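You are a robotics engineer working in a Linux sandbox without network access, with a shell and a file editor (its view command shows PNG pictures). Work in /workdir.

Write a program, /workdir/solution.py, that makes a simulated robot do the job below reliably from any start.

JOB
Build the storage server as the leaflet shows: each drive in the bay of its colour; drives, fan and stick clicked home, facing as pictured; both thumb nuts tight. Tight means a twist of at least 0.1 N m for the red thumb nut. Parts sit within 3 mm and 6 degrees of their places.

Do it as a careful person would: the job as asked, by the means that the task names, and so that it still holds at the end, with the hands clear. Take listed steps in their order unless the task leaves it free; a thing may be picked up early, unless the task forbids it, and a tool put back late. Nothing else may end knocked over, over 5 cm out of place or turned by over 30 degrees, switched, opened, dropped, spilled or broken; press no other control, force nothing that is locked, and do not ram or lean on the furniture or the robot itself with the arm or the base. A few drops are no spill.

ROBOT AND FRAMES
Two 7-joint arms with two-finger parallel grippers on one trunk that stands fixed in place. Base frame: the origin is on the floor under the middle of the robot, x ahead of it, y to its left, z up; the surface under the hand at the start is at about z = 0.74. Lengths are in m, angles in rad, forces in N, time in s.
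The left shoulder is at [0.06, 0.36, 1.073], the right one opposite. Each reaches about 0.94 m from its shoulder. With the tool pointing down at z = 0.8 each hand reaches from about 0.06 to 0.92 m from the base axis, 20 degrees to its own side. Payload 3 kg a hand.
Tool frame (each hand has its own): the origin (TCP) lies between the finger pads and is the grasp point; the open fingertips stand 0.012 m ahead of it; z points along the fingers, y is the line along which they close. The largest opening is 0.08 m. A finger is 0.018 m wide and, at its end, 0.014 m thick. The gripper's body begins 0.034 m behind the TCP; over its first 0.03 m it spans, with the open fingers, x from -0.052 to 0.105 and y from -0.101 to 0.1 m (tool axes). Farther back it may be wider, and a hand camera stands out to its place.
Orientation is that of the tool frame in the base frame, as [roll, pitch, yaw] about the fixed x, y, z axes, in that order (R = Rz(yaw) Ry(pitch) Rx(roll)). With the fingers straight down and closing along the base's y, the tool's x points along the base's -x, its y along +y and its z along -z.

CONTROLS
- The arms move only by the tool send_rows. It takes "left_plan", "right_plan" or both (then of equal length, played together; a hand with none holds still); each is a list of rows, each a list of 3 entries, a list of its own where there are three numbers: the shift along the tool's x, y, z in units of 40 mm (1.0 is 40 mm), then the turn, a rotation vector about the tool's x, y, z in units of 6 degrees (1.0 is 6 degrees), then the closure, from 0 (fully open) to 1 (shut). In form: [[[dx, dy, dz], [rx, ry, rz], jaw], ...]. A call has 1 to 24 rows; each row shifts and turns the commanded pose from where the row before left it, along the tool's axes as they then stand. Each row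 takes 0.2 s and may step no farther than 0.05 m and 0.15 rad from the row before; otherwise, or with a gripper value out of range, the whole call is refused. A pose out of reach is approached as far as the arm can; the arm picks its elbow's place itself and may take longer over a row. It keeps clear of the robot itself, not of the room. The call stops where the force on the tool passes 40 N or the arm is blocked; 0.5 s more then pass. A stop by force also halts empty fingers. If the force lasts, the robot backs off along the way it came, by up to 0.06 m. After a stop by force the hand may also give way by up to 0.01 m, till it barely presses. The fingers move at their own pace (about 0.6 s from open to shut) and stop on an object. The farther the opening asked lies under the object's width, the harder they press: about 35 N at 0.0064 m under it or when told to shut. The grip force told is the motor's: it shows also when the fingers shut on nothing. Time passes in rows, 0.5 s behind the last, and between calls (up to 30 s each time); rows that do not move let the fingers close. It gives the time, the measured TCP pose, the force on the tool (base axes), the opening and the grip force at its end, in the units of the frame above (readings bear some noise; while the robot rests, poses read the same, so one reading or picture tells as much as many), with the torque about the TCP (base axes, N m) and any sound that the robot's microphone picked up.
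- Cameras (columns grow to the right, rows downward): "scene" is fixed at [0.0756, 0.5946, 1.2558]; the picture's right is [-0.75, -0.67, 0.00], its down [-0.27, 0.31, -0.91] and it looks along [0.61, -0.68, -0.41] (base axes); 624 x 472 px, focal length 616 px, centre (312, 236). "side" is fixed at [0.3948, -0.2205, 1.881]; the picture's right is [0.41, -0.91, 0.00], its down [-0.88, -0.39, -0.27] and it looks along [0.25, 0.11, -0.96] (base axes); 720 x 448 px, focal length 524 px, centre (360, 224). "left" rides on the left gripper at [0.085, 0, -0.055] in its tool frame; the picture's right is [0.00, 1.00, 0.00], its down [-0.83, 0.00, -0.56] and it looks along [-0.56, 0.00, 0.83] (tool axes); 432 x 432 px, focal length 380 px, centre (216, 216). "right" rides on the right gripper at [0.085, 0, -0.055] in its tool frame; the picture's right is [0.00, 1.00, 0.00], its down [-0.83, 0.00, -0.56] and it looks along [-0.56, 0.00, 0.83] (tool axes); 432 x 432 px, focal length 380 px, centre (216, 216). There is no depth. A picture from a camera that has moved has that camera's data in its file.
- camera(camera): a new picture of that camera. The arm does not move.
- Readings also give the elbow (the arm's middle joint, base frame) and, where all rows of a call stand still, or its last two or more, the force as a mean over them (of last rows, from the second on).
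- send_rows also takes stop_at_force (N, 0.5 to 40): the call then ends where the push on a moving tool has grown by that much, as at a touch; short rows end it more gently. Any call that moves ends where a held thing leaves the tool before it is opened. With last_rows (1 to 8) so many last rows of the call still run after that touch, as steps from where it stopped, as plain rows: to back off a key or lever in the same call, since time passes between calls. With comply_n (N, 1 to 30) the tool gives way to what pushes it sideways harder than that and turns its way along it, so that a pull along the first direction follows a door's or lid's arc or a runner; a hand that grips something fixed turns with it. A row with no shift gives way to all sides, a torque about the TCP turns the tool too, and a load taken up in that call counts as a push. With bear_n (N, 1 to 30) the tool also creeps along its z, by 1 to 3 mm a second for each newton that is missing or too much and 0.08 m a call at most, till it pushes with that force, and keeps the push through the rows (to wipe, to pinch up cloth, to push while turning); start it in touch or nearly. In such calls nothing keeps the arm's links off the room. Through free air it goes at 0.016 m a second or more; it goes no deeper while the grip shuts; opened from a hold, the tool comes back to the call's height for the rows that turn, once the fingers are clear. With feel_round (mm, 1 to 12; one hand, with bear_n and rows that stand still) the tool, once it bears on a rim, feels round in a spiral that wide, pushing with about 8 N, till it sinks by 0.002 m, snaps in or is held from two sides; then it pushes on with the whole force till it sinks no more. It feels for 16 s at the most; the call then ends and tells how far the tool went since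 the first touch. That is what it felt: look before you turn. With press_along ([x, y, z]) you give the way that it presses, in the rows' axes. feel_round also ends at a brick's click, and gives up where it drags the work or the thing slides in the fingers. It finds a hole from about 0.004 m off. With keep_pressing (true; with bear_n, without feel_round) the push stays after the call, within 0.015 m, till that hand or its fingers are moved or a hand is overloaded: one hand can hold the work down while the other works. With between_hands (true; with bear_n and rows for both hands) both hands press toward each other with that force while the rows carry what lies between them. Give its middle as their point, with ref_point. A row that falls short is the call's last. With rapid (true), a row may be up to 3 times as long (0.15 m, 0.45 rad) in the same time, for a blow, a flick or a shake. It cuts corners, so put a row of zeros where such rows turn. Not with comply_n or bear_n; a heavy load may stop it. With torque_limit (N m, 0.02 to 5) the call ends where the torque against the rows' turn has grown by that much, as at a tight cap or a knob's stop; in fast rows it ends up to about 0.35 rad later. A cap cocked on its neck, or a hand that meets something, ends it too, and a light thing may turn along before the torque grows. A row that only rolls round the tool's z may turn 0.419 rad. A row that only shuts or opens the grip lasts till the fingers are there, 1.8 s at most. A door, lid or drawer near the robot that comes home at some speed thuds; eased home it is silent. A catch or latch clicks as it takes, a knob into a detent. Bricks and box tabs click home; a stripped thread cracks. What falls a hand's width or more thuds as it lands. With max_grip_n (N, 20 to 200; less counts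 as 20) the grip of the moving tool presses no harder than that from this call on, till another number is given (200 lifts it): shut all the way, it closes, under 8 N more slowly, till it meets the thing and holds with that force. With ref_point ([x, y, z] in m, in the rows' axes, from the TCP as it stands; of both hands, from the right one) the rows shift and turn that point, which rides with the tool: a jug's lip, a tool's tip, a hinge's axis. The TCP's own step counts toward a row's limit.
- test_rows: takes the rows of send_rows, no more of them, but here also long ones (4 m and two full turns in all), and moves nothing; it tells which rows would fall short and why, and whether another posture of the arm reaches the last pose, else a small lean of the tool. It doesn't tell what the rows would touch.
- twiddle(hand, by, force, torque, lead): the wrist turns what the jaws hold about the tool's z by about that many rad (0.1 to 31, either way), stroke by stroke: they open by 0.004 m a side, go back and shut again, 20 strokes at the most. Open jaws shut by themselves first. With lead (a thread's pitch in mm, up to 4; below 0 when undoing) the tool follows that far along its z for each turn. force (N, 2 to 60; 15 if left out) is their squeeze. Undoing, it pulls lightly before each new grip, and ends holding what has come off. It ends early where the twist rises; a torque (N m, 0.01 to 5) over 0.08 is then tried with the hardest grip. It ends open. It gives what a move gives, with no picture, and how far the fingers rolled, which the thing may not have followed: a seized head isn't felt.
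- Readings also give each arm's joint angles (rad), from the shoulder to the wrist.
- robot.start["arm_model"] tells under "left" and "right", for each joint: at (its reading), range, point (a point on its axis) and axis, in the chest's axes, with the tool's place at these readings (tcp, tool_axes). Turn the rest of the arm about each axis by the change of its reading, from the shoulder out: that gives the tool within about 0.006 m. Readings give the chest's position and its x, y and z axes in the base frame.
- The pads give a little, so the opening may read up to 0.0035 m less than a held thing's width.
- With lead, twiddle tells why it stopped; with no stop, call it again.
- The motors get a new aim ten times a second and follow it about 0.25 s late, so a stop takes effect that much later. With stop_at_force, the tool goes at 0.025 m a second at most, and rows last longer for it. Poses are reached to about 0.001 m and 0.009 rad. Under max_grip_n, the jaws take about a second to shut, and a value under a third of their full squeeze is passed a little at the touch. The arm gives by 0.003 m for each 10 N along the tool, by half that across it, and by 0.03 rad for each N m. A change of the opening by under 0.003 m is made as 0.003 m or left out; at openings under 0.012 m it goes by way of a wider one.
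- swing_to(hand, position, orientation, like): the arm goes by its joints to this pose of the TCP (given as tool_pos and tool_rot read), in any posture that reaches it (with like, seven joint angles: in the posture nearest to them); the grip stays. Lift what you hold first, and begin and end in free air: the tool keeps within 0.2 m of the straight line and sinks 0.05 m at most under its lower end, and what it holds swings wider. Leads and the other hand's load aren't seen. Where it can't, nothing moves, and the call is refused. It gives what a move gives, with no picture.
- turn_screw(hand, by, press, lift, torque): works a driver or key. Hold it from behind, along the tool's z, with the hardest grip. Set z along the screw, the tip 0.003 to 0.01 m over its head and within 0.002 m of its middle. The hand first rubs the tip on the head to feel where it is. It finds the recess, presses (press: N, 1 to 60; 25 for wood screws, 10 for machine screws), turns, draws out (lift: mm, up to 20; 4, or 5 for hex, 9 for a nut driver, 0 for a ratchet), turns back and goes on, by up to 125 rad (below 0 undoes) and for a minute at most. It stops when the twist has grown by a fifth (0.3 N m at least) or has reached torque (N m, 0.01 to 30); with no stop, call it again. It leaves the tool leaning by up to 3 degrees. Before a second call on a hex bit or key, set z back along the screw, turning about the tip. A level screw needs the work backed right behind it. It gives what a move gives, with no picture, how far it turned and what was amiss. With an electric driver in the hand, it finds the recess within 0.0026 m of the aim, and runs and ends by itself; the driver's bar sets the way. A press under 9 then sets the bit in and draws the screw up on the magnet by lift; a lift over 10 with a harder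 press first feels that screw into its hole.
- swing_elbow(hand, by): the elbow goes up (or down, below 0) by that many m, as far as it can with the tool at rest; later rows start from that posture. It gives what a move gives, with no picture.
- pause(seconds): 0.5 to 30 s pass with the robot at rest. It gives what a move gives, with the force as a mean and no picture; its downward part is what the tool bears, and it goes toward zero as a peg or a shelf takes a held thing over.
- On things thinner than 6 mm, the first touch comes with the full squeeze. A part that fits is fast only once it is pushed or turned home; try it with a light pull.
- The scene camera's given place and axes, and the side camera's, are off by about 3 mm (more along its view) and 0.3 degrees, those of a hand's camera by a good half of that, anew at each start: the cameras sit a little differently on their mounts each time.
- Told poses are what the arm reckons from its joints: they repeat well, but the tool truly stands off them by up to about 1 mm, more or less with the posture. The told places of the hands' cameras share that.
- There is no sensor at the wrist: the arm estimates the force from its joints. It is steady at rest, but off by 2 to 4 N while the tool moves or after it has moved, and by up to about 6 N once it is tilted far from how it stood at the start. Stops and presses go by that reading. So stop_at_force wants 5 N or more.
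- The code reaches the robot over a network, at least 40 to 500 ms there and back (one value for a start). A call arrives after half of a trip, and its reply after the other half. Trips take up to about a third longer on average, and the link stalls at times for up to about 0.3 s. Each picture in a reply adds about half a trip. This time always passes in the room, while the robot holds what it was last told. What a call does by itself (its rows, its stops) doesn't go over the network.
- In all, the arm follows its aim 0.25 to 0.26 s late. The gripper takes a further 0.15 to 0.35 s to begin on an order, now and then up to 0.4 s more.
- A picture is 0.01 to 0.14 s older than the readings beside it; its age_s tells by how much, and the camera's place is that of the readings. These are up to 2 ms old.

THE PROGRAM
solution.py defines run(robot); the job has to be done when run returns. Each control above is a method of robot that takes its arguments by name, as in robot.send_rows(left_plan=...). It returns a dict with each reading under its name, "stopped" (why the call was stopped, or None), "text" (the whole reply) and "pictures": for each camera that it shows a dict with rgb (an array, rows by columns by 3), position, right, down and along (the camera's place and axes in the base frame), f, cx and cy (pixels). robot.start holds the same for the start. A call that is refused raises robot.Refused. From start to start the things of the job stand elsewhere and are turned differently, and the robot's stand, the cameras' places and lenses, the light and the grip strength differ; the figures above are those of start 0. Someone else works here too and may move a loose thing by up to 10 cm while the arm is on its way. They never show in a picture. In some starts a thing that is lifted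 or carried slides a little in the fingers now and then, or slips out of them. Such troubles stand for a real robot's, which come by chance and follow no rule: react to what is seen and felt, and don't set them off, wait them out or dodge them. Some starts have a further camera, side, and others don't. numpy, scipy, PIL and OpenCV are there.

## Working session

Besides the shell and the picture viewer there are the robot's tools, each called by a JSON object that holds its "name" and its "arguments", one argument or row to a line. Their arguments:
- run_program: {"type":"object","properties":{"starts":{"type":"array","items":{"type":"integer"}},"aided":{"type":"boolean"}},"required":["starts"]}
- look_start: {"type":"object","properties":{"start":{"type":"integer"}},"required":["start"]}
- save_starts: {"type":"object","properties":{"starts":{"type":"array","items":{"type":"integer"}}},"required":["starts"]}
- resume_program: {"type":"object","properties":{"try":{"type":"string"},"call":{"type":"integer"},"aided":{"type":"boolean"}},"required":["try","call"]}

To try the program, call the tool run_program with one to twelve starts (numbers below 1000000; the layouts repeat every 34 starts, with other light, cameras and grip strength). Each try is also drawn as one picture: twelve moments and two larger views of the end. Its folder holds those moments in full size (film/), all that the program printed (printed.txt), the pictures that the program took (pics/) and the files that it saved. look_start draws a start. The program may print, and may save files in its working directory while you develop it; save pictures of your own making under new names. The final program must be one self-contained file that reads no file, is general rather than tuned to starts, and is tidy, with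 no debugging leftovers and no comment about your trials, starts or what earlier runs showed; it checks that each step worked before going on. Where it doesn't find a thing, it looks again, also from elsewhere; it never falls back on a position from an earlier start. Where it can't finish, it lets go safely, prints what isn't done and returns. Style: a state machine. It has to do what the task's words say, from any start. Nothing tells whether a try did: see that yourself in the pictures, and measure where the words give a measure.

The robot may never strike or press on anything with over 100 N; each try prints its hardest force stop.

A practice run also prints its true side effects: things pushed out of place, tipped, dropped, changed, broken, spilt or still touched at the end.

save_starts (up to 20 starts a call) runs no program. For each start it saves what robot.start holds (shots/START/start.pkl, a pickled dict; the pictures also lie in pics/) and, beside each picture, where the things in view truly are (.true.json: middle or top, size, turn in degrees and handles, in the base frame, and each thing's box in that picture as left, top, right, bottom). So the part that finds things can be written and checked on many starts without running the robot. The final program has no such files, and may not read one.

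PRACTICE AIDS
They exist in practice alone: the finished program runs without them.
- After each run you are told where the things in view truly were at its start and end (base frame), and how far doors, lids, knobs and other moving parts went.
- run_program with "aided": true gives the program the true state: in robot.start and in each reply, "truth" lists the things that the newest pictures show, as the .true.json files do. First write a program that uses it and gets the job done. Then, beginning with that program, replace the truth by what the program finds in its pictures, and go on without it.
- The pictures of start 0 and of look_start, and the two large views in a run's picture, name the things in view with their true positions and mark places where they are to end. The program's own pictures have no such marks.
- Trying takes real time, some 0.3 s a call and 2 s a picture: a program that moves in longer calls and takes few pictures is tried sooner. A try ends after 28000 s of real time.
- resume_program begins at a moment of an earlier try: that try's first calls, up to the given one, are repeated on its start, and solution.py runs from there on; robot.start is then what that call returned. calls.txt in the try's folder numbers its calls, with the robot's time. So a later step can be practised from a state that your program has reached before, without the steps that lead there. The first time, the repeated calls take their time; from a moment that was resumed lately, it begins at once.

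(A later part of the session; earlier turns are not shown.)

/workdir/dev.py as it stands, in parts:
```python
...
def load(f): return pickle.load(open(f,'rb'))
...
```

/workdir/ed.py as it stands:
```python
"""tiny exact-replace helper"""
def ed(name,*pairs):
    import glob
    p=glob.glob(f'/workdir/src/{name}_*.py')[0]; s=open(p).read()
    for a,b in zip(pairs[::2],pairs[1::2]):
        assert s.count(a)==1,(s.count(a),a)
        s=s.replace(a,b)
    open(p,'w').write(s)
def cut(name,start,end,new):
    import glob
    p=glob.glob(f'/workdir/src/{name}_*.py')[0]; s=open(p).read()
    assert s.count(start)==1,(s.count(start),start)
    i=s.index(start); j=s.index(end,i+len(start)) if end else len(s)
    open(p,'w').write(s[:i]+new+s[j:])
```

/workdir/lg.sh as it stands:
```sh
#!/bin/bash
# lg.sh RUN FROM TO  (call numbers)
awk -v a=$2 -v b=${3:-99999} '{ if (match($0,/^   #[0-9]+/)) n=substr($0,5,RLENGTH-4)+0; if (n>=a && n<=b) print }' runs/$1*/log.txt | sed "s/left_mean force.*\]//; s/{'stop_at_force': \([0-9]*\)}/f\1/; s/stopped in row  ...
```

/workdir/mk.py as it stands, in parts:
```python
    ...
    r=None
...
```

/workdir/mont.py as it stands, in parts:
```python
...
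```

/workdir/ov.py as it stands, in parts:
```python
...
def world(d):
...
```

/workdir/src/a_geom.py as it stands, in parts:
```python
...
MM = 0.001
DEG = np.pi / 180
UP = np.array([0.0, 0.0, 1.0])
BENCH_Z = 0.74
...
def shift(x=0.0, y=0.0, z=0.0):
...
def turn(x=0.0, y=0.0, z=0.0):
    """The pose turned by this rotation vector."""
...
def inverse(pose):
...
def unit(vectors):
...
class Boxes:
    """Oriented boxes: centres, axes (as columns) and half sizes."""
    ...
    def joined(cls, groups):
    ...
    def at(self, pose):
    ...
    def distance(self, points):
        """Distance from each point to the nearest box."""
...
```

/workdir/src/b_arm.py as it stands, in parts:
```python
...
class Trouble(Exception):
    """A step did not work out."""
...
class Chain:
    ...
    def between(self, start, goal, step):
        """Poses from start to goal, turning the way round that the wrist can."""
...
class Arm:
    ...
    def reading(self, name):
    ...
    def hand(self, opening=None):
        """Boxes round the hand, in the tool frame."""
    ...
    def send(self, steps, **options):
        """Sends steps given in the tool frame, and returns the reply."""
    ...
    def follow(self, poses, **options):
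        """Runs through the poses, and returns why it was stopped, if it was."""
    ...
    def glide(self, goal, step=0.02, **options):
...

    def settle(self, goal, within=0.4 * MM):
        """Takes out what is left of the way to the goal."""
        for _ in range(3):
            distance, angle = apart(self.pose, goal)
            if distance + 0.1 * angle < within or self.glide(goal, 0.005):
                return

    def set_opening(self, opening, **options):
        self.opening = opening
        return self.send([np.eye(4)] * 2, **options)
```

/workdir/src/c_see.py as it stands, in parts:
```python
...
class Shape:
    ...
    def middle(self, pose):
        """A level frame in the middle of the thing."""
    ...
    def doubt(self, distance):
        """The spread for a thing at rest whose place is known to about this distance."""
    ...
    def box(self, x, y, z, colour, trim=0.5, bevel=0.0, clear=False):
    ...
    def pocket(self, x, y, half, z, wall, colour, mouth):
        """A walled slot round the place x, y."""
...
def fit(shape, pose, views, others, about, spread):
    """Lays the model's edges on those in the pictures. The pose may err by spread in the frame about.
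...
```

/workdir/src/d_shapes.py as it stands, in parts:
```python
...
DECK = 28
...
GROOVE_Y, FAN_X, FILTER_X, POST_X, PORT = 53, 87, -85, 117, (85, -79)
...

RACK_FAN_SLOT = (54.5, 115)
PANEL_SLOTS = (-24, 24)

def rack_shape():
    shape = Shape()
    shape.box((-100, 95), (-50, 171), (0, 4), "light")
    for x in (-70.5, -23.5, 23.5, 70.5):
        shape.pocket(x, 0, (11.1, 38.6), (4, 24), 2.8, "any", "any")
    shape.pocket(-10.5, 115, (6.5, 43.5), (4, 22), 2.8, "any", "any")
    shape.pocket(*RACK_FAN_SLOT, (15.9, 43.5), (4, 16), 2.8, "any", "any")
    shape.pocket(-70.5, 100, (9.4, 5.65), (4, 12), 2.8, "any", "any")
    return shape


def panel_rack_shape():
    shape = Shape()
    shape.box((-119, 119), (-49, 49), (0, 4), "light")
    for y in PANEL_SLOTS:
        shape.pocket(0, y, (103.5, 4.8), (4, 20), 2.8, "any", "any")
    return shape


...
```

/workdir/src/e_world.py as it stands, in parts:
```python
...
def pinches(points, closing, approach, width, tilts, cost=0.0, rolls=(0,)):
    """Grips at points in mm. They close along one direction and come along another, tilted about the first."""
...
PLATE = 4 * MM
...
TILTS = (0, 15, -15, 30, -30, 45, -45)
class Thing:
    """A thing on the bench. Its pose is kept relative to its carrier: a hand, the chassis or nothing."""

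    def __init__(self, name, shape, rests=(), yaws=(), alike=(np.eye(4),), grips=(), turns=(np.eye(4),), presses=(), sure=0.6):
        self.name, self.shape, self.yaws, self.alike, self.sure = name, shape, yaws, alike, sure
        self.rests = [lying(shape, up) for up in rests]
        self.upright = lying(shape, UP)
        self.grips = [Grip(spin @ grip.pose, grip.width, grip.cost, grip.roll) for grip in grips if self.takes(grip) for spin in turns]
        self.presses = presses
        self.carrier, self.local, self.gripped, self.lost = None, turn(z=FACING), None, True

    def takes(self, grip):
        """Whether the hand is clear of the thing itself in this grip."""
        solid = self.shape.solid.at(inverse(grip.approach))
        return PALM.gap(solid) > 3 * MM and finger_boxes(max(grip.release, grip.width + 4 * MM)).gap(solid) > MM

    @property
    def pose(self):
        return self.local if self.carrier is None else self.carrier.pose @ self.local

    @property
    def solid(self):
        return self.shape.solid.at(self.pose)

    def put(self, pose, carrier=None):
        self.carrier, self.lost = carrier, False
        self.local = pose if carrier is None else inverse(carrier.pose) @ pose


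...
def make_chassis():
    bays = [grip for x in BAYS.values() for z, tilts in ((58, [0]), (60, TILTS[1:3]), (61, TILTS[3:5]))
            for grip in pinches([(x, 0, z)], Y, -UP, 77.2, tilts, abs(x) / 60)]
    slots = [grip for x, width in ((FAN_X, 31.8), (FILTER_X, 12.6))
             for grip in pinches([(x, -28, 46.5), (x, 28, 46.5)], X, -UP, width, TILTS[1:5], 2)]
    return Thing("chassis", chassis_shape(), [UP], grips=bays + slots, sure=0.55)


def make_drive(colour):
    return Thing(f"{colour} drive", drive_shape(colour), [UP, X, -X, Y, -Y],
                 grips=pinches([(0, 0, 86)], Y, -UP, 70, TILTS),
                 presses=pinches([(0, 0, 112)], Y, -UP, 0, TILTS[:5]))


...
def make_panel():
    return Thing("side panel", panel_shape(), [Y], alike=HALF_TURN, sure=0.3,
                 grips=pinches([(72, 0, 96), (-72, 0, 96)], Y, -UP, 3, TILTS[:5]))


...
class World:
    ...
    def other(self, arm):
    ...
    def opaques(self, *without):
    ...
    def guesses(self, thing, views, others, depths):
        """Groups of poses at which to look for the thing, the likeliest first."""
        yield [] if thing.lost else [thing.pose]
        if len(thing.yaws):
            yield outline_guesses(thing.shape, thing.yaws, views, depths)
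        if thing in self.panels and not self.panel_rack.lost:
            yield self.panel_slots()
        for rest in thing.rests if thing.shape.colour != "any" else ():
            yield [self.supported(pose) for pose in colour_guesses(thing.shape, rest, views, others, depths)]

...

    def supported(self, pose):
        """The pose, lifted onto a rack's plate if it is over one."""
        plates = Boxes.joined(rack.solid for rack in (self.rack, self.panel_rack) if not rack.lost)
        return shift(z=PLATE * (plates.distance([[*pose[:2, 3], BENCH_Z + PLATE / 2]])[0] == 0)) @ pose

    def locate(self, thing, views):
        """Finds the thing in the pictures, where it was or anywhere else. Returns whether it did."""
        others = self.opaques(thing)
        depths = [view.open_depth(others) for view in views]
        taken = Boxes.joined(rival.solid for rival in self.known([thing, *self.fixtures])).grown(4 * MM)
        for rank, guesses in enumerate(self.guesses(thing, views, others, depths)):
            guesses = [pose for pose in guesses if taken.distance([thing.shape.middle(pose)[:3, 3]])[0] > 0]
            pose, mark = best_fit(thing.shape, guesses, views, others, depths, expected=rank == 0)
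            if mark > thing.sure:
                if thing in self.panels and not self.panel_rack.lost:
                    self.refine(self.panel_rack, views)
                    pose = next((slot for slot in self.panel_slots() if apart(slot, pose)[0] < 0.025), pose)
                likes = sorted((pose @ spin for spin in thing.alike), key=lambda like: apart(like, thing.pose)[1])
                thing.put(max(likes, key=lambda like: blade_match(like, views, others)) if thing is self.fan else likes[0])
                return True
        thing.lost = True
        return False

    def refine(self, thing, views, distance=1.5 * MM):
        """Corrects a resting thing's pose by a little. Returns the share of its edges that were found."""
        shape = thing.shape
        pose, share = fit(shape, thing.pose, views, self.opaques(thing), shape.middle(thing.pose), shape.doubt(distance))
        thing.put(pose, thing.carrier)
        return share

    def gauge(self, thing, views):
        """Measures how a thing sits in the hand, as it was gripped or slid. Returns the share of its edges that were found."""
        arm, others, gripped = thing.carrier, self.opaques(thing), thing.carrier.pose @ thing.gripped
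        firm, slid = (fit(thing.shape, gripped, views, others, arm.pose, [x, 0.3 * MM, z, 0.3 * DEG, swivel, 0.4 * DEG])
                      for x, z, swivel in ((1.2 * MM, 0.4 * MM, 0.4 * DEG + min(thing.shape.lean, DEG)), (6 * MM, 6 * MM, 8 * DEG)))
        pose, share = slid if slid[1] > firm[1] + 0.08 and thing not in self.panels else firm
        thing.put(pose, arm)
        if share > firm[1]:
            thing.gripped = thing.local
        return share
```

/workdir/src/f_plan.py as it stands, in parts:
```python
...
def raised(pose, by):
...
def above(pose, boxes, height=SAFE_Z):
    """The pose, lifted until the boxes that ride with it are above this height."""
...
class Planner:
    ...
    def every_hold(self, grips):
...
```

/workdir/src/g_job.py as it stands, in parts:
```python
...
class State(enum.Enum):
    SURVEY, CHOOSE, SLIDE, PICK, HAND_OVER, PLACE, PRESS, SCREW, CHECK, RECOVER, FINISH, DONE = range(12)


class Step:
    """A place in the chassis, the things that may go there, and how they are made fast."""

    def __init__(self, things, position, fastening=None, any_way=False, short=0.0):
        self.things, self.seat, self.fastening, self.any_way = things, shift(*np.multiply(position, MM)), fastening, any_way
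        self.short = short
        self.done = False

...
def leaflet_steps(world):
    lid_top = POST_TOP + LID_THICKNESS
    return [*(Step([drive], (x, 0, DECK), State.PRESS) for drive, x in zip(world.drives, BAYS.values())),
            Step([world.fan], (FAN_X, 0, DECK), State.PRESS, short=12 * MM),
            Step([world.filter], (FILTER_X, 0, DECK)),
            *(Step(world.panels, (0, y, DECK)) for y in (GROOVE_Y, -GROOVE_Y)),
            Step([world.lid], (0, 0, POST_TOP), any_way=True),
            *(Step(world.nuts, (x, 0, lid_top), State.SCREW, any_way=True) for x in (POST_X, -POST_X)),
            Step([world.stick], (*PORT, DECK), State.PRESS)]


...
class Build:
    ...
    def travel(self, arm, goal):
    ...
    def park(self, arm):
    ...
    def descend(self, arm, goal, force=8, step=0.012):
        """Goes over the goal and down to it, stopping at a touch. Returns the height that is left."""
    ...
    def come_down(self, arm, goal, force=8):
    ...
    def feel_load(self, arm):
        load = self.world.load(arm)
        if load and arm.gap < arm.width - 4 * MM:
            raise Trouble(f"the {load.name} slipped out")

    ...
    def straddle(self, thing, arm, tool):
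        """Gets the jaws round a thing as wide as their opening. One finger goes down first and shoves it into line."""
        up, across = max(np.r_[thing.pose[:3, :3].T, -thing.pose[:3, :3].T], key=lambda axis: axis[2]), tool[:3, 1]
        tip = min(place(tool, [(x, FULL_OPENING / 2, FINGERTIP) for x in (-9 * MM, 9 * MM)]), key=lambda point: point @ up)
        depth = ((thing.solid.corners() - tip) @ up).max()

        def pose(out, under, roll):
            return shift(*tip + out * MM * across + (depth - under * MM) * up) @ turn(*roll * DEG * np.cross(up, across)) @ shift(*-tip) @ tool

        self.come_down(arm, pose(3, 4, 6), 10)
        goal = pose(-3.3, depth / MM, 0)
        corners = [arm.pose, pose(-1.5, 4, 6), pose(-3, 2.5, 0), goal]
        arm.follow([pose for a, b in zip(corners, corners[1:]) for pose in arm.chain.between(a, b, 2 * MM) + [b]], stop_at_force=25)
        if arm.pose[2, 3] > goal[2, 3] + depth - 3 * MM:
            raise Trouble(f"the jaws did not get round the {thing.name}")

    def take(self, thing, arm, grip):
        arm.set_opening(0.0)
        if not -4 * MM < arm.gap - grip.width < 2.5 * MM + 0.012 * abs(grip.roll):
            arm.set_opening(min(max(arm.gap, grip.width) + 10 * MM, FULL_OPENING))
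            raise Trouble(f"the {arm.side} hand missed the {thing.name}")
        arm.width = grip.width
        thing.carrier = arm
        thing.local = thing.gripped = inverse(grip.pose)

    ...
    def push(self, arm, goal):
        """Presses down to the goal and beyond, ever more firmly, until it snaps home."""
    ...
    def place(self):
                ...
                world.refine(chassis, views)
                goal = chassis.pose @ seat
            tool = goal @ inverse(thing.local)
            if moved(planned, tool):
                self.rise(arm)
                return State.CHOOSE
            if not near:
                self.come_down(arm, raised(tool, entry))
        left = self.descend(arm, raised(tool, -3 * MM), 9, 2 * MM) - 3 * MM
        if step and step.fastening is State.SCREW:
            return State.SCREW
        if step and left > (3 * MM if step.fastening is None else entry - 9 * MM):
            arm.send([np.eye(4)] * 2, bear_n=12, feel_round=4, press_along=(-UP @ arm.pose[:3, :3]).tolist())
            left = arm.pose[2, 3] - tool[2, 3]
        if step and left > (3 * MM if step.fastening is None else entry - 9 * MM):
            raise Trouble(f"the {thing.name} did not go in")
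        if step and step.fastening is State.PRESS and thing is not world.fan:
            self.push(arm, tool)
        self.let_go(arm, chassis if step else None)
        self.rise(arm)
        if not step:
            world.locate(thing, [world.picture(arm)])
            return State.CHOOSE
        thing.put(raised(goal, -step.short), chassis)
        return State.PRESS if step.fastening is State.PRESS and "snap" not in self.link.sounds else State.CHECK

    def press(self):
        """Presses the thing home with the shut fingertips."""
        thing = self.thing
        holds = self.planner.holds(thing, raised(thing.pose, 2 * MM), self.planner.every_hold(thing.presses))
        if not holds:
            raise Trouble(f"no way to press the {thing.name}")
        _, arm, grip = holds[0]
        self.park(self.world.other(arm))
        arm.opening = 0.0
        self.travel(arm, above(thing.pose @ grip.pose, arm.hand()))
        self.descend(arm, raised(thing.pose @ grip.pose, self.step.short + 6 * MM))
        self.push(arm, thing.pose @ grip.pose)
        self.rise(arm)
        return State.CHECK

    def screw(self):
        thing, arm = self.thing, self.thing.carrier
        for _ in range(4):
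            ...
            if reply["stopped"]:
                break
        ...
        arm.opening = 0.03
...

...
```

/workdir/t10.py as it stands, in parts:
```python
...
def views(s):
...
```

```bash
cd /workdir; cat > tmp/e.py <<'E'
from ed import *
ed('d','''    shape.box((-119, 119), (-49, 49), (0, 4), "light")
    for y in PANEL_SLOTS:
        shape.pocket(0, y, (103.5, 4.8), (4, 20), 2.8, "any", "any")''','''    shape.box((-120.3, 120.3), (-50, 50), (0, 3), "light")
    for y in PANEL_SLOTS:
        shape.pocket(0, y, (103.8, 4.9), (3, 20), 3.2, "any", "any")''','PANEL_SLOTS = (-24, 24)','PANEL_SLOTS = (-24.4, 24.4)',
'''RACK_FAN_SLOT = (54.5, 115)
''','','*RACK_FAN_SLOT, ','54.5, 115, ')
ed('e','''    slots = [grip for x, width in ((FAN_X, 31.8), (FILTER_X, 12.6))
             for grip in pinches([(x, -28, 46.5), (x, 28, 46.5)], X, -UP, width, TILTS[1:5], 2)]
''','','grips=bays + slots','grips=bays',
'''        yield [] if thing.lost else [thing.pose]''','''        yield [] if thing.lost else [self.supported(thing, thing.pose)]''',
'yield [self.supported(pose) for pose in colour_guesses','yield [self.supported(thing, pose) for pose in colour_guesses',
'''                if thing in self.panels and not self.panel_rack.lost:
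                    self.refine''','''                if thing is not self.chassis:
                    pose = self.supported(thing, pose, views)
                if thing in self.panels and not self.panel_rack.lost:
                    self.refine''',
'''        pose, share = fit(shape, thing.pose, views, self.opaques(thing), shape.middle(thing.pose), shape.doubt(distance))
        thing.put(pose, thing.carrier)''','''        pose, share = fit(shape, self.supported(thing, thing.pose), views, self.opaques(thing), shape.middle(thing.pose), shape.doubt(distance))
        thing.put(pose if thing is self.chassis else self.supported(thing, pose, views))''',
'''                 grips=pinches([(72, 0, 96), (-72, 0, 96)], Y, -UP, 3, TILTS[:5]))''','''                 grips=pinches([(72, 0, 96), (-72, 0, 96)], Y, -UP, 3, TILTS[:5]),
                 presses=pinches([(0, 0, 114)], Y, -UP, 0, [0]))''',
'''                 grips=pinches([(0, 0, 86)], Y, -UP, 70, TILTS),''','''                 grips=pinches([(0, 0, 86)], Y, -UP, 70, TILTS) + flat,''',
'''def make_drive(colour):
''','''def make_drive(colour):
    flat = [grip for side in (1, -1) for x, tilts in ((6.5, [0]), (8.5, TILTS[1:3]), (9.5, TILTS[3:5]))
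            for grip in pinches([(side * x, 0, 32)], Y, -side * X, 70, tilts)]
''')
cut('e','    def supported(self, pose):','    def locate(','''    def supported(self, thing, pose, views=()):
        """The pose, set on the bench or on a rack's plate if it is nearly there: along the line of sight, or else upright."""
        if thing is self.bench:
            return shift(z=BENCH_Z - pose[2, 3]) @ pose
        if thing is self.leaflet:
            return pose
        corners = thing.shape.solid.at(pose).corners().reshape(-1, 3)
        plates = Boxes.joined(rack.solid for rack in (self.rack, self.panel_rack) if not rack.lost and thing not in self.fixtures)
        over_plate = plates.distance(corners * [1, 1, 0] + [0, 0, BENCH_Z + PLATE / 2]) == 0
        over_plate |= self.rack.lost and thing in (*self.drives, self.filter, self.stick)
        rise = (BENCH_Z + PLATE * over_plate - corners[:, 2]).max()
        way = unit(views[0].eye - corners.mean(0)) if len(views) == 1 else UP
        return shift(*rise * way / max(way[2], 0.5)) @ pose if abs(rise) < 7 * MM else pose

''')
ed('g','''fastening=None, any_way=False, short=0.0):''','''fastening=None, any_way=False, short=0.0, mouth=0.0):''',
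'''        self.short = short
''','''        self.short, self.mouth = short, mouth
''',
'''Step([world.filter], (FILTER_X, 0, DECK)),''','''Step([world.filter], (FILTER_X, 0, DECK), mouth=18 * MM),''',
'''Step(world.panels, (0, y, DECK))''','''Step(world.panels, (0, y, DECK), State.TAMP, mouth=16 * MM)''',
'''PLACE, PRESS, SCREW, CHECK, RECOVER, FINISH, DONE = range(12)''','''PLACE, PRESS, TAMP, SCREW, CHECK, RECOVER, FINISH, DONE = range(13)''',
'''        if load and arm.gap < arm.width - 4 * MM:
            raise''','''        if load and arm.empty:
            raise''',
'''            if load and arm.gap < arm.width - 4 * MM:
                load''','''            if load and arm.empty:
                load''',
'''        self.come_down(arm, pose(3, 4, 6), 10)
        goal = pose(-3.3, depth / MM, 0)
        corners = [arm.pose, pose(-1.5, 4, 6), pose(-3, 2.5, 0), goal]
        arm.follow([pose for a, b in zip(corners, corners[1:]) for pose in arm.chain.between(a, b, 2 * MM) + [b]], stop_at_force=25)''',
'''        self.come_down(arm, pose(3, 5.5, 8), 10)
        goal = pose(-3.3, depth / MM, 0)
        arm.creep([pose(-1.5, 5.5, 8), pose(-3, 3.5, 0), goal], 25)''',
'''        arm.set_opening(0.0)
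        if not -4''','''        arm.set_opening(max(grip.width - 8 * MM, 0))
        if not -min(4 * MM, 0.6 * grip.width) < arm.gap - grip.width < 2.5 * MM + 0.012 * abs(grip.roll):@@''',
'''    def take(self, thing''','''    def tuck(self, thing, goal, mouth):
        """Lowers a long thing into its slot. The far corner goes in first and finds the slot's end, then the rest swings down."""
        arm, tool = thing.carrier, inverse(thing.local)
        half = thing.shape.solid.half[0] * [1, 1, 0]
        corner = -np.sign(tool[:3, 3]) * half * (half == half.max())
        along, across = unit(corner), unit(np.cross(UP, corner))
        tilt = 4.5 * MM / half.max()

        def pose(inside, height, tilt, aside=0):
            return goal @ shift(*corner + (aside * across - inside * along) * MM + height * UP) @ turn(*tilt * across) @ shift(*-corner) @ tool

        sway = 0.012 * half.max() / MM
        path = [pose(4, mouth + under * MM, tilt, side * sway) for under, side in ((3, 0), (0, 0), (-1.5, 1), (-3, -1), (-4.5, 1), (-6, 0))]
        arm.creep(path + [pose(-1.5, mouth - 6 * MM, tilt), pose(-1, mouth - 7 * MM, 0), pose(0, mouth - 10 * MM, 0)], 20)

    def take(self, thing''',
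'''        left = self.descend(arm, raised(tool, -3 * MM), 9, 2 * MM) - 3 * MM
''','''        if step and step.mouth:
            self.tuck(thing, goal, step.mouth)
        left = self.descend(arm, raised(tool, -3 * MM), 9, 2 * MM) - 3 * MM
''',
'''        if step and left > (3 * MM if step.fastening is None else entry - 9 * MM):
            arm.send(''','''        allowed = entry - 9 * MM if step and step.fastening is State.PRESS else 3 * MM
        if step and left > allowed and not step.mouth:
            arm.send(''',
'''        if step and left > (3 * MM if step.fastening is None else entry - 9 * MM):
            raise''','''        if step and left > allowed:
            raise''',
'''        return State.PRESS if step.fastening is State.PRESS and "snap" not in self.link.sounds else State.CHECK''',
'''        return step.fastening if step.fastening and "snap" not in self.link.sounds else State.CHECK''')
cut('g','    def press(self):','    def screw(','''    def over_top(self, thing):
        """Brings shut fingertips just over the thing's top. Returns the arm and its pose in touch with the seated thing."""
        holds = self.planner.holds(thing, raised(thing.pose, 2 * MM), self.planner.every_hold(thing.presses))
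        if not holds:
            raise Trouble(f"no way to press the {thing.name}")
        _, arm, grip = holds[0]
        self.park(self.world.other(arm))
        arm.opening = 0.0
        self.travel(arm, above(thing.pose @ grip.pose, arm.hand()))
        self.descend(arm, raised(thing.pose @ grip.pose, self.step.short + 6 * MM))
        return arm, thing.pose @ grip.pose

    def press(self):
        """Presses the thing home with the shut fingertips."""
        arm, goal = self.over_top(self.thing)
        self.push(arm, goal)
        self.rise(arm)
        return State.CHECK

    def tamp(self):
        """Feels that a clear thing's top is where it should be."""
        arm, goal = self.over_top(self.thing)
        left = self.descend(arm, raised(goal, -4 * MM), 8, 1.5 * MM) - 4 * MM
        self.rise(arm)
        if abs(left) > 2.5 * MM:
            raise Trouble(f"the {self.thing.name} does not sit in its groove")
        return State.CHECK

''')
import re
p='/workdir/src/g_job.py'; s=open(p).read(); s=re.sub(r'@@.*','',s); open(p,'w').write(s)
ed('b','''    @property
    def force(self):
        return self.reading("force")
''','''    @property
    def empty(self):
        """Whether the jaws have shut farther than the thing that they held would let them."""
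        return self.gap < max(self.width - 4 * MM, 0.4 * self.width)
''')
cut('b','    def settle(','    def set_opening','''    def creep(self, corners, force):
        """Goes slowly from corner to corner, and stops where the push grows by this force."""
        corners = [self.pose, *corners]
        return self.follow([pose for a, b in zip(corners, corners[1:]) for pose in self.chain.between(a, b, 2 * MM) + [b]], stop_at_force=force)

''')
E
python tmp/e.py; grep -n "glide\|settle\|\.force" src/*.py; grep -n -A3 "def take" src/g_job.py; ./lg.sh 024 169 197 150 | grep -A3 CHOOSE; python mk.py resume=024_start9:183 cap=170
```

```text
src/b_arm.py:181:    def glide(self, goal, step=0.02, **options):
164:    def take(self, thing, arm, grip):
165-        arm.set_opening(max(grip.width - 8 * MM, 0))
166-        if not -min(4 * MM, 0.6 * grip.width) < arm.gap - grip.width < 2.5 * MM + 0.012 * abs(grip.roll):
167-            arm.set_opening(min(max(arm.gap, grip.width) + 10 * MM, FULL_OPENING))
CHOOSE 
 plan fan seat left cost0.00 tool(600.1,31.9,298.5 h89.6 l37.0) goal(669.3,-167.2,41.0 h-90.0 l0.1) 0.1s
PLACE fan
 #170 t574 l 22 p[695. -164.8 262. ] F[0. 0.3 -0.2] gap24.2/44 
--
CHOOSE 
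 plan dust filter seat left cost0.10 tool(752.7,193.8,95.1 h179.9 l0.4) goal(669.9,4.3,28.9 h-89.9 l0.0) 0.2s
PICK dust filter
 #184 t623 r 17 p[449.5 -499.4 380.7] F[-0.7 0.9 0.7] gap0.0/34 
--
CHOOSE 
 plan dust filter seat left cost0.00 tool(645.0,5.3,264.0 h180.0 l0.5) goal(668.4,4.0,28.8 h-89.9 l0.0) 0.1s
PLACE dust filter
1795 lines
```

{"name": "resume_program", "arguments": {
  "try": "024_start9",
  "call": 183,
  "aided": true
}}

```text
start 9: the program ran to its end; ended at 878 s after 85 calls; force stops 1, the hardest at 46 N; side effects: wnas panel0 is still touched; wnas panel1 is still touched; picture: runs/026_start9/film.png
truly, at the start (base frame, m): server chassis middle [0.723, -0.067, 0.812], turned -85.0 degrees; dust filter middle [0.775, 0.195, 0.792], turned -90.0 degrees; clear side panel middle [0.636, -0.37, 0.795], turned -90.0 degrees; clear side panel middle [0.684, -0.37, 0.795], turned -90.0 degrees; server lid middle [0.837, -0.424, 0.754], turned -101.0 degrees; red taped drive middle [0.66, 0.161, 0.794], turned -90.0 degrees; yellow taped drive middle [0.66, 0.255, 0.794], turned -90.0 degrees; green taped drive middle [0.66, 0.114, 0.794], turned -90.0 degrees; blue taped drive middle [0.66, 0.208, 0.794], turned -90.0 degrees; server fan middle [0.844, 0.324, 0.755], turned 48.0 degrees; red thumb nut middle [0.593, 0.005, 0.747], turned -170.0 degrees; red thumb nut middle [0.573, -0.397, 0.747], turned 11.0 degrees; purple boot stick middle [0.76, 0.255, 0.765], turned -90.0 degrees
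truly, at the end (base frame, m): server chassis middle [0.656, -0.079, 0.812], turned -90.0 degrees; dust filter middle [0.67, 0.006, 0.816], turned -90.0 degrees; clear side panel middle [0.721, -0.074, 0.846], turned -90.0 degrees; clear side panel middle [0.724, -0.068, 0.827], turned -90.0 degrees; server lid middle [0.837, -0.424, 0.754], turned -101.0 degrees; red taped drive middle [0.669, -0.031, 0.82], turned -89.0 degrees; yellow taped drive middle [0.669, -0.063, 0.82], turned -90.0 degrees; green taped drive middle [0.67, -0.095, 0.82], turned -89.0 degrees; blue taped drive middle [0.67, -0.127, 0.82], turned -90.0 degrees; server fan middle [0.67, -0.166, 0.808], turned -90.0 degrees; red thumb nut middle [0.666, 0.361, 0.747], turned -75.0 degrees; red thumb nut middle [0.573, -0.397, 0.747], turned 11.0 degrees; purple boot stick middle [0.76, 0.255, 0.765], turned -90.0 degrees; leaflet middle [1.053, -0.099, 0.873], turned -86.0 degrees
TAMP: the side panel does not sit in its groove
PLACE: the side panel did not go in
PLACE: the side panel did not go in
PLACE: the side panel did not go in
PLACE: the side panel did not go in
PLACE: the side panel did not go in
```

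```bash
cd /workdir; ./lg.sh 026 183 250 160
```

```text
 #184 t624 r 17 p[449.9 -498.7 380.1] F[-0.1 2.1 0.7] gap0.0/34 
 #185 t628 l 16 p[753.2 194.1 188.3] F[0.3 1.4 -0.2] gap26.3/0 
 locate dust filter True [0.79] (772.4,194.1,4.8 h-90.1 l1.2) d[-0.6 -4.9 -0.4][-1.5 0.4 -0. ] 0.1s
 #187 t632 l 7 f10 p[751.2 195.1 135.1] F[-0.5 0.7 0.1] gap26.3/0 
 locate dust filter True [0.78] (772.7,193.6,4.7 h-90.1 l1.0) d[0.4 0.3 -0.1][0.1 -0.1 -0. ] 0.1s
 #189 t636 l 6 f10 p[750.5 194.5 95. ] F[-0.1 1.3 -1.6] gap26.3/0 
 #190 t638 l 2 p[750.4 194.5 95. ] F[0.1 1.3 -1.4] gap5.2/44 
 #191 t642 l 14 p[749.9 193.9 266.4] F[-0.7 0.7 -1.9] gap5.2/44 
PLACE dust filter
 #192 t644 l 9 p[647. 4.6 264.9] F[-0.6 1.9 -0.3] gap5.2/44 
 gauge dust filter 0.92 (672.6,3.3,175.3 h-90.0 l0.5) d[-0.2 2.4 0.3][1. 0.1 -0. ] 0.0s
 refine chassis 0.56 (668.2,-80.8,0.8 h-89.9 l0.0) d[0.1 -1.8 -0. ][-0. -0.1 -0. ] 0.2s
 #194 t652 l 13 f8 p[643.9 5.5 142.2] F[-0.3 0.4 -0.7] gap5.2/44 
 gauge dust filter 0.89 (668.1,4.3,53.2 h-90.1 l0.0) d[0.2 -0.3 0.7][0.3 -0.1 -0.1] 0.0s
 refine chassis 0.55 (668.6,-80.8,0.9 h-89.9 l0.0) d[-0. 0.3 0.1][-0. 0. -0.] 0.1s
 #196 t659 l 24 f20 p[651. 5.9 141.4] F[-0.4 0.3 0.5] gap5.2/44 
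 #197 t664 l 24 f20 p[647.2 5.3 131.7] F[-4. -0.5 1.2] gap5.2/44 
 #198 t667 l 7 f20 p[644.7 5.2 129.2] F[-4.5 -0.2 4.5] gap5.2/44 
 #199 t670 l 9 f9 p[645. 4.3 119.2] F[-1.6 -1.6 -1.1] gap5.2/44 STOP9
 #200 t672 l 2 p[645. 4.3 119.2] F[-1.1 -1.3 -1. ] gap13.3/0 
 #201 t674 l 9 p[643.9 4.5 186. ] F[-0.5 -0.1 -1.3] gap13.3/0 
CHECK dust filter
CHOOSE 
 plan side panel seat right cost0.07 tool(683.0,-440.5,101.6 h-90.0 l3.3) goal(721.6,-80.7,28.9 h-89.9 l0.0) 0.1s
PICK side panel
 #202 t680 l 20 p[451. 500. 380.4] F[-0.4 0.3 -1.5] gap13.3/0 
 #203 t685 r 16 p[683.6 -441. 188. ] F[-0.2 0.3 -0.6] gap23.0/0 
 refine panel rack 0.64 (659.0,-369.6,0.2 h-89.8 l0.1) d[0.6 -0.8 -1.9][0. -0. 0.3] 0.1s
 locate side panel True (683.4,-369.5,4.2 h-89.8 l0.1) d[0.3 -5.2 -0.7][-3.3 0.5 0.1] 0.1s
 #205 t689 r 8 f10 p[683.3 -441.9 139.7] F[0.1 0.3 1.3] gap23.0/0 
 refine panel rack 0.62 (659.0,-369.0,0.2 h-89.9 l0.1) d[-0.5 -0. 0. ][0. -0. -0.] 0.1s
 locate side panel True (683.4,-369.0,4.2 h-89.9 l0.1) d[-0.5 -0. 0. ][0. -0. -0.] 0.1s
 #207 t693 r 6 f10 p[682.9 -440.7 99.2] F[0.1 0.1 0.4] gap23.0/0 
 #208 t695 r 2 p[684.4 -440.6 99.7] F[0.9 1.2 1.1] gap3.0/44 
 #209 t699 r 14 p[683.9 -441. 271.5] F[0.7 1. -1.3] gap3.0/44 
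PLACE side panel
 #210 t702 r 10 p[721.7 -153.1 271.8] F[0.8 -0.4 -0.4] gap3.0/45 
 gauge side panel 0.75 (721.3,-83.2,175.6 h-90.2 l0.0) d[2.9 -0. -1.4][-0.2 -1.2 -0.2] 0.0s
 refine chassis 0.55 (669.9,-78.9,0.9 h-89.8 l0.1) d[-1.9 1.3 0. ][0.1 0.1 0.1] 0.2s
 #212 t709 r 13 f8 p[722.8 -150.8 146.6] F[0.4 1.3 0.2] gap3.0/44 
 gauge side panel 0.89 (722.9,-80.3,50.7 h-90.0 l0.0) d[0.3 0.6 0.1][0.2 -0. -0.2] 0.0s
 refine chassis 0.58 (669.6,-78.6,1.1 h-89.7 l0.2) d[-0.3 -0.3 0.2][0.1 0.1 0.1] 0.1s
 #214 t716 r 24 f20 p[722.8 -145.1 143.5] F[0.3 -4.7 1.1] gap3.0/44 
 #215 t720 r 12 f20 p[723.4 -148.8 132.5] F[-1.1 1.7 4.3] gap3.0/44 
 #216 t722 r 8 f9 p[722.4 -150.3 125.6] F[0.3 0.5 1.7] gap3.0/44 STOP8
 #217 t724 r 2 p[722.3 -150.3 125.1] F[0. 1.2 0.2] gap13.0/0 
 #218 t727 r 9 p[722.1 -150.2 187.1] F[0.7 0.2 -1.9] gap13.0/0 
TAMP side panel
 #219 t728 r 3 p[722.5 -78.2 187.1] F[0.1 -0.7 -1.3] gap0.0/34 
 #220 t731 r 6 f8 p[722.5 -78.6 150.8] F[-0.5 -0.9 4.4] gap0.0/35 
 #221 t734 r 10 f8 p[722.4 -78.7 150.8] F[1.5 -1. 1.9] gap0.0/34 STOP7
 #222 t736 r 8 p[721.9 -78.4 186.8] F[0.1 0.1 -0.2] gap0.0/34 
TROUBLE the side panel does not sit in its groove
RECOVER side panel
CHOOSE 
 plan side panel seat right cost0.06 tool(636.9,-441.9,101.5 h-89.8 l1.3) goal(722.5,-78.5,29.2 h-89.7 l0.2) 0.1s
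PICK side panel
 #223 t741 r 14 p[638.1 -442. 187.7] F[0.6 -0.2 0. ] gap23.0/0 
 refine panel rack 0.74 (661.1,-367.7,0.1 h-90.0 l0.1) d[-1.3 2.1 -0. ][-0. -0.1 -0.1] 0.1s
 locate side panel True (636.7,-367.7,4.1 h-90.0 l0.1) d[-2.7 -2.2 -1. ][-1.3 0.2 -0.2] 0.1s
 #225 t745 r 6 f10 p[637.1 -439.6 140.1] F[-0.5 -1. 1.8] gap23.0/0 
 refine panel rack 0.72 (660.9,-368.4,0.5 h-90.0 l0.2) d[0.7 -0.1 0.3][-0.1 -0.1 -0. ] 0.1s
 locate side panel True (636.5,-368.4,4.5 h-90.0 l0.2) d[0.7 -0.1 0.4][-0.1 -0.1 -0. ] 0.1s
 #227 t749 r 6 f10 p[637.3 -439.6 100.2] F[0.4 0.6 1. ] gap23.0/0 
 #228 t751 r 2 p[636.8 -439.8 100.1] F[-1.3 1.5 1.4] gap3.0/44 
 #229 t755 r 14 p[636.5 -439.9 271.5] F[0.6 -0.4 -0.7] gap3.0/44 
PLACE side panel
 #230 t758 r 11 p[723.5 -152.1 271. ] F[-1. -0.7 -1.2] gap3.0/45 
 gauge side panel 0.84 (723.4,-85.0,172.3 h-90.3 l2.1) d[5.7 0.4 -3. ][-0.1 -2.5 -0.4] 0.0s
 refine chassis 0.5 (669.8,-78.7,1.0 h-89.7 l0.2) d[0.1 0.2 -0.1][0. -0.1 0. ] 0.2s
 #232 t762 r 7 f8 p[722.9 -149.7 233.2] F[-0.5 -0.3 0.7] gap3.0/45 
 gauge side panel 0.9 (722.5,-75.0,140.6 h-89.7 l2.1) d[-3.3 -0.2 2.4][0. 1.8 0.2] 0.0s
 refine chassis 0.56 (670.0,-78.8,0.9 h-89.7 l0.2) d[0.1 0.2 -0. ][-0. -0. 0.] 0.1s
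 #234 t766 r 24 f20 p[725.3 -149.9 228.3] F[0. -0.4 1.3] gap3.0/44 STOP11
 #235 t768 r 24 f9 p[724. -149.8 228.4] F[1. 0.2 1. ] gap3.0/44 STOP6
TROUBLE the side panel did not go in
RECOVER side panel
 #236 t771 r 8 p[723.4 -149.3 271. ] F[0.2 -0.5 -1.9] gap3.0/44 
CHOOSE 
 plan side panel seat right cost0.00 tool(723.4,-149.3,271.0 h-89.4 l0.0) goal(722.9,-78.6,29.0 h-89.7 l0.2) 0.0s
PLACE side panel
 gauge side panel 0.8 (722.2,-81.8,172.5 h-89.4 l1.5) d[3.3 -1. -2.5][-0.3 -1.8 0.2] 0.0s
 refine chassis 0.54 (670.0,-78.8,0.9 h-89.7 l0.2) d[-0. 0. -0.][0. -0. 0.] 0.2s
 #238 t775 r 6 f8 p[723.3 -148.7 233.4] F[-0.5 0.5 0.9] gap3.0/44 
 gauge side panel 0.86 (723.3,-82.5,136.6 h-90.3 l0.0) d[5.1 0.4 -1.5][-0.2 -1.2 -0.5] 0.0s
 refine chassis 0.57 (669.8,-78.5,1.0 h-89.7 l0.2) d[-0.3 -0.2 0.1][0. -0. 0.] 0.1s
 #240 t779 r 24 f20 p[726.4 -147.7 227. ] F[-0.8 -1.2 -0.8] gap3.0/44 STOP11
 #241 t785 r 24 f9 p[723. -145.4 183.7] F[-0.3 -0.2 1.2] gap3.0/44 
 #242 t791 r 24 f9 p[724.3 -145. 145. ] F[0.8 0.6 1.8] gap3.0/44 STOP24
TROUBLE the side panel did not go in
RECOVER side panel
 #243 t794 r 12 p[724. -144.3 271.5] F[-0.6 0.1 -0.8] gap3.0/44 
CHOOSE 
 plan side panel seat right cost0.00 tool(724.0,-144.3,271.5 h-89.3 l3.7) goal(722.7,-78.3,29.1 h-89.7 l0.2) 0.0s
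PLACE side panel
 gauge side panel 0.72 (723.8,-57.9,185.7 h-88.9 l7.3) d[-18.8 -0.2 10.1][0.7 7.1 0.9] 0.0s
 refine chassis 0.51 (670.1,-78.8,0.8 h-89.8 l0.1) d[0.3 0.3 -0.2][-0. -0. -0.1] 0.1s
 #245 t799 r 9 f8 p[723.2 -154.1 232.9] F[-1.1 -0.3 -0.7] gap3.0/44 
 gauge side panel 0.67 (724.0,-81.8,135.8 h-90.0 l0.5) d[2.9 1.4 -1.2][0.4 -1.1 -0.5] 0.0s
 refine chassis 0.55 (670.1,-78.6,0.8 h-89.8 l0.1) d[-0.2 0. 0. ][0. 0. 0.] 0.2s
 #247 t806 r 24 f20 p[723.8 -151.6 185.1] F[0.8 -0.6 -0.7] gap3.0/44 
 #248 t812 r 24 f20 p[723.5 -150.8 146.5] F[3.4 -0.9 3.3] gap3.0/44 
 #249 t817 r 22 f20 p[725.2 -147.7 145.1] F[1.2 0.3 5.1] gap3.0/44 STOP20
 #250 t819 r 14 f9 p[724.5 -152.5 145. ] F[3.5 0.3 0.3] gap3.0/44 STOP7
TROUBLE the side panel did not go in
RECOVER side panel
```

```bash
cd /workdir; python - <<'E'
from dev import *
import os
for f in sorted(glob.glob('runs/026_start9/v*.pkl')):
    d=load(f); n=int(f[-7:-4])
    if 203<n<236:
        print(n,d['side'],(d['tool'][:3,3]*1000).round(1),[(t['name'][:6],t['centre'],t.get('yaw'),t.get('tilt')) for t in d['truth'] or [] if 'panel' in t['name'] or 'chassis' in t['name']])
print([t for t in d['truth'] if 'panel' in t['name']][0])
E
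python ov.py 026_start9 211,213,231,233 panel,chassis 2 2
```

```text
204 right [ 683.2 -440.8  928.4] [('server', [0.656, -0.079, 0.812], -90.0, 0), ('clear ', [0.636, -0.37, 0.795], -90.0, 1), ('clear ', [0.684, -0.37, 0.795], -90.0, 1)]
206 right [ 683.1 -441.9  880.1] [('server', [0.656, -0.079, 0.812], -90.0, 0), ('clear ', [0.636, -0.37, 0.795], -90.0, 1), ('clear ', [0.684, -0.37, 0.795], -90.0, 1)]
211 right [ 721.3 -153.  1012.5] [('server', [0.656, -0.079, 0.812], -90.0, 0), ('clear ', [0.636, -0.37, 0.795], -90.0, 1), ('clear ', [0.721, -0.082, 0.968], -90.0, 0)]
213 right [ 722.6 -151.1  886.6] [('server', [0.656, -0.079, 0.812], -90.0, 0), ('clear ', [0.636, -0.37, 0.795], -90.0, 1), ('clear ', [0.722, -0.079, 0.843], -90.0, 1)]
224 right [ 638.  -442.3  927.9] [('server', [0.656, -0.079, 0.812], -90.0, 0), ('clear ', [0.636, -0.37, 0.795], -90.0, 1), ('clear ', [0.722, -0.076, 0.827], -90.0, 5)]
226 right [ 636.7 -439.7  880.2] [('server', [0.656, -0.079, 0.812], -90.0, 0), ('clear ', [0.636, -0.37, 0.795], -90.0, 1), ('clear ', [0.722, -0.076, 0.827], -90.0, 5)]
231 right [ 722.9 -151.5 1011.1] [('server', [0.656, -0.079, 0.812], -90.0, 0), ('clear ', [0.723, -0.082, 0.966], -90.0, 0), ('clear ', [0.722, -0.076, 0.827], -90.0, 5)]
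233 right [ 722.8 -149.8  973.5] [('server', [0.656, -0.079, 0.812], -90.0, 0), ('clear ', [0.722, -0.078, 0.932], -89.0, 3), ('clear ', [0.723, -0.076, 0.827], -90.0, 5)]
{'name': 'clear side panel', 'centre': [0.724, -0.078, 0.932], 'size': [0.2, 0.003, 0.102], 'yaw': -90.0, 'tilt': 3, 'foot_top_z': [0.876, 0.988]}
```

View /workdir/tmp/a.png

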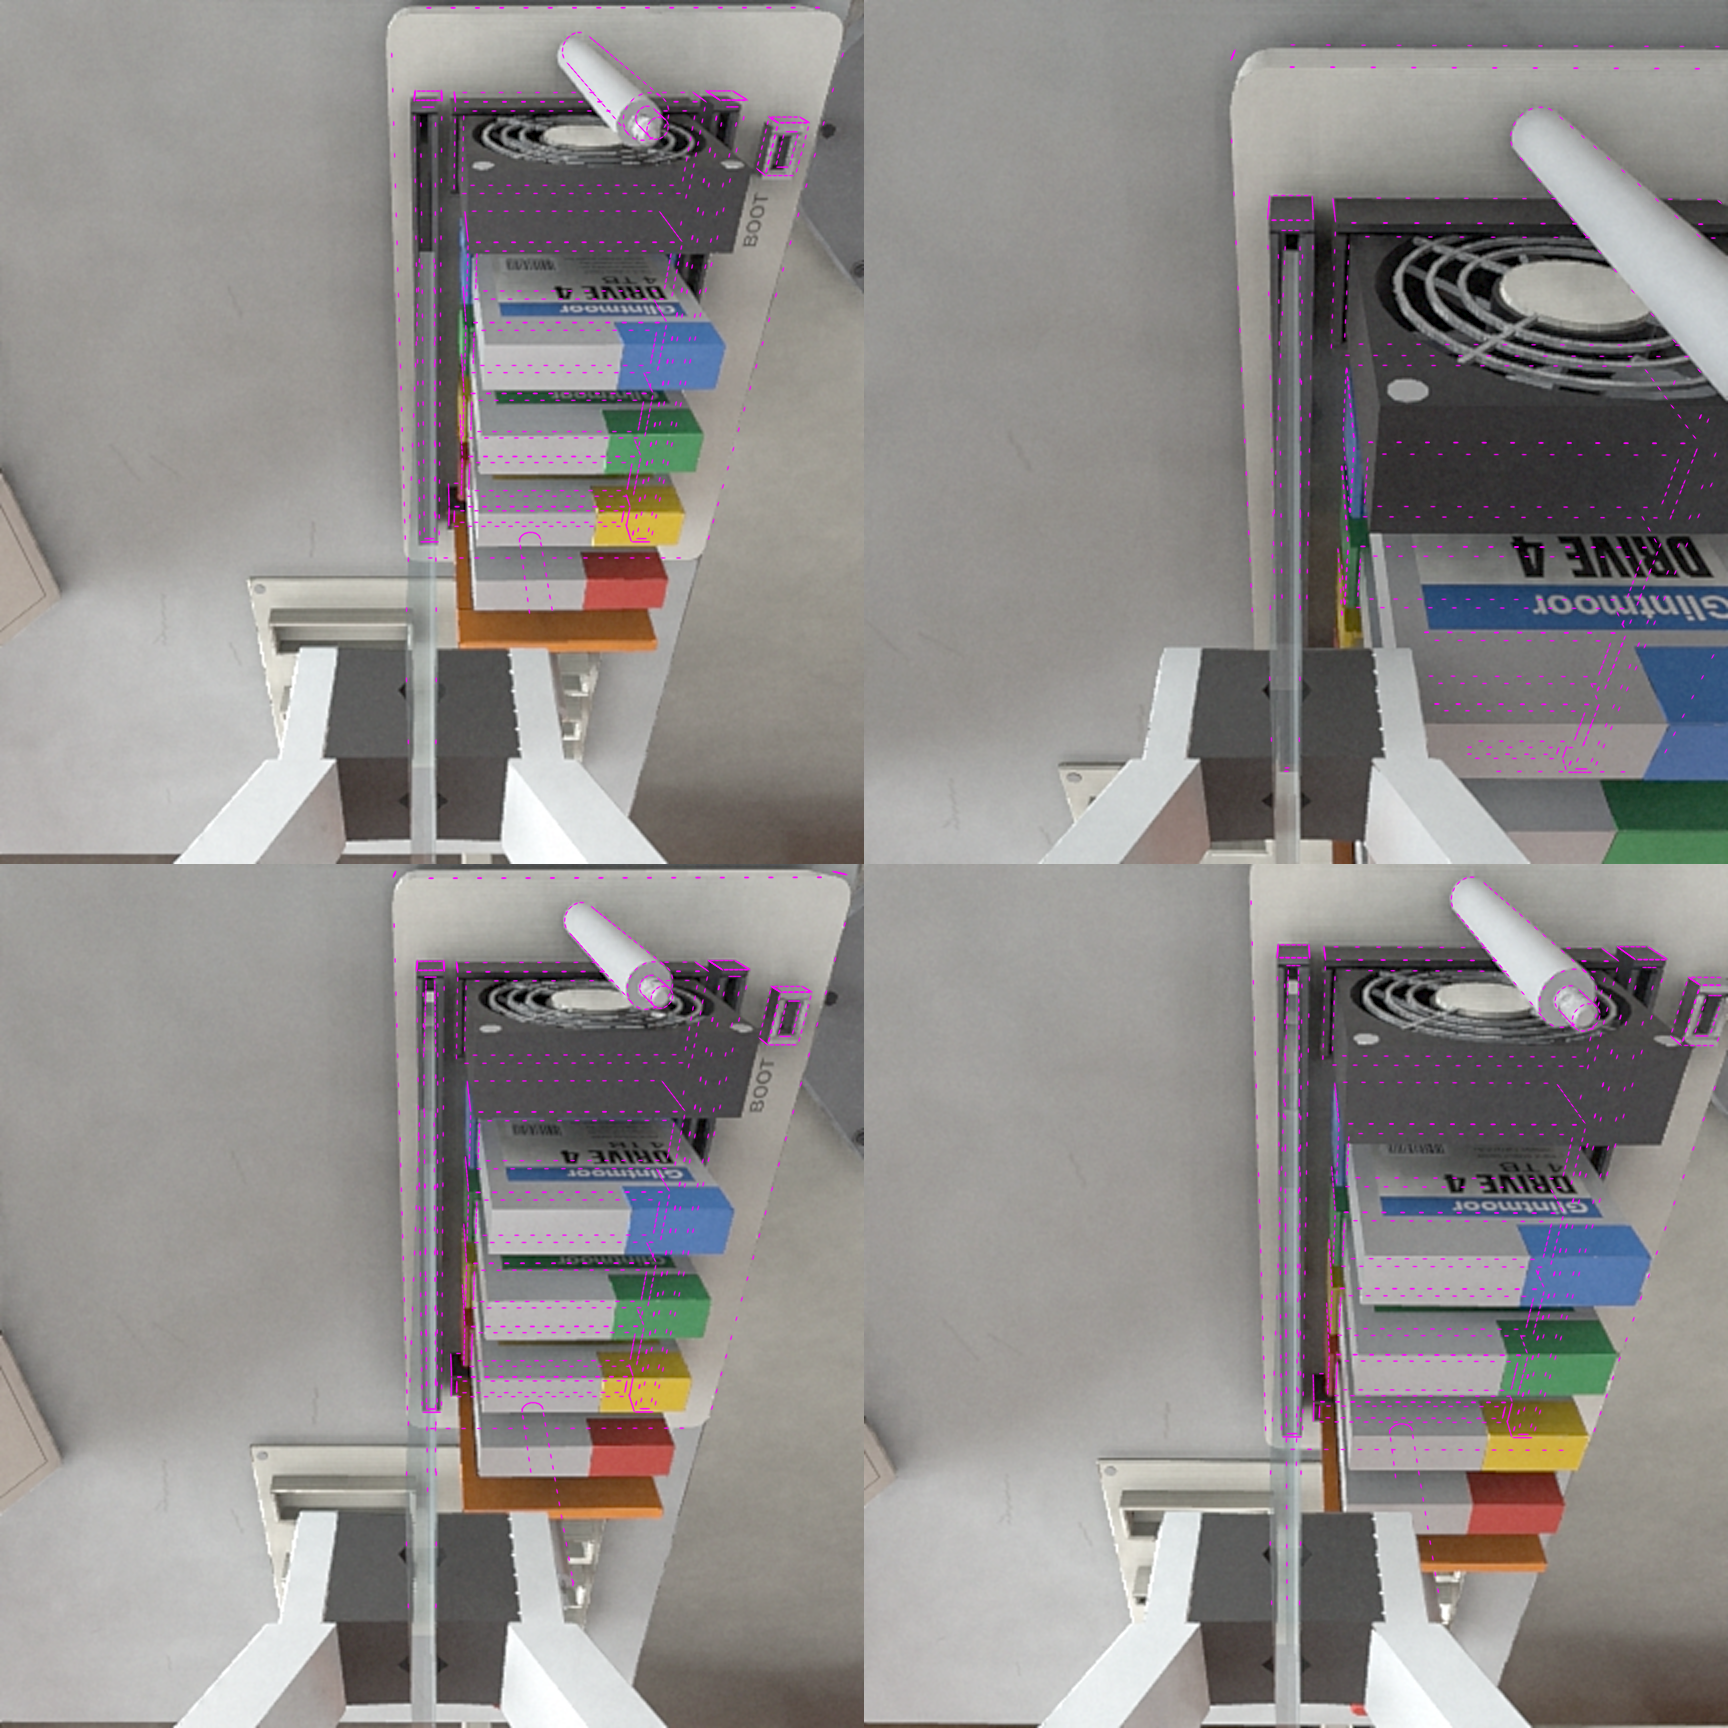

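```bash
cd /workdir; cat > tmp/e.py <<'E'
from ed import *
cut('e','        firm, slid = (fit(','        thing.put(pose, arm)','''        plays = ((1.2 * MM, 0.4 * MM, 0.4 * DEG + min(thing.shape.lean, DEG)), (6 * MM, 6 * MM, 8 * DEG))
        if thing in self.panels:
            plays = ((1e-5, 1e-5, 1e-5),) * 2
        firm, slid = (fit(thing.shape, gripped, views, others, arm.pose, [x, 0.3 * MM, z, 0.3 * DEG, swivel, 0.4 * DEG]) for x, z, swivel in plays)
        pose, share = slid if slid[1] > firm[1] + 0.08 else firm
''')
ed('g','tilt = 4.5 * MM / half.max()','tilt = 6 * MM / half.max()',
'((3, 0), (0, 0), (-1.5, 1), (-3, -1), (-4.5, 1), (-6, 0))','((3, 0), (0, 0), (-1.5, 1), (-3, -1), (-5, 1), (-9, 0))',
'[pose(-1.5, mouth - 6 * MM, tilt), pose(-1, mouth - 7 * MM, 0), pose(0, mouth - 10 * MM, 0)]','[pose(-1, mouth - 9 * MM, tilt), pose(-0.7, mouth - 9 * MM, 0)]')
cut('b','    def glide(','    def creep','')
E
python tmp/e.py; ls runs/026_start9/s*.pkl | tr '\n' ' '; python mk.py resume=026_start9:201 cap=150
```

```text
runs/026_start9/s183.pkl runs/026_start9/s201.pkl runs/026_start9/s222.pkl runs/026_start9/s236.pkl runs/026_start9/s243.pkl runs/026_start9/s251.pkl runs/026_start9/s260.pkl 1794 lines
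```

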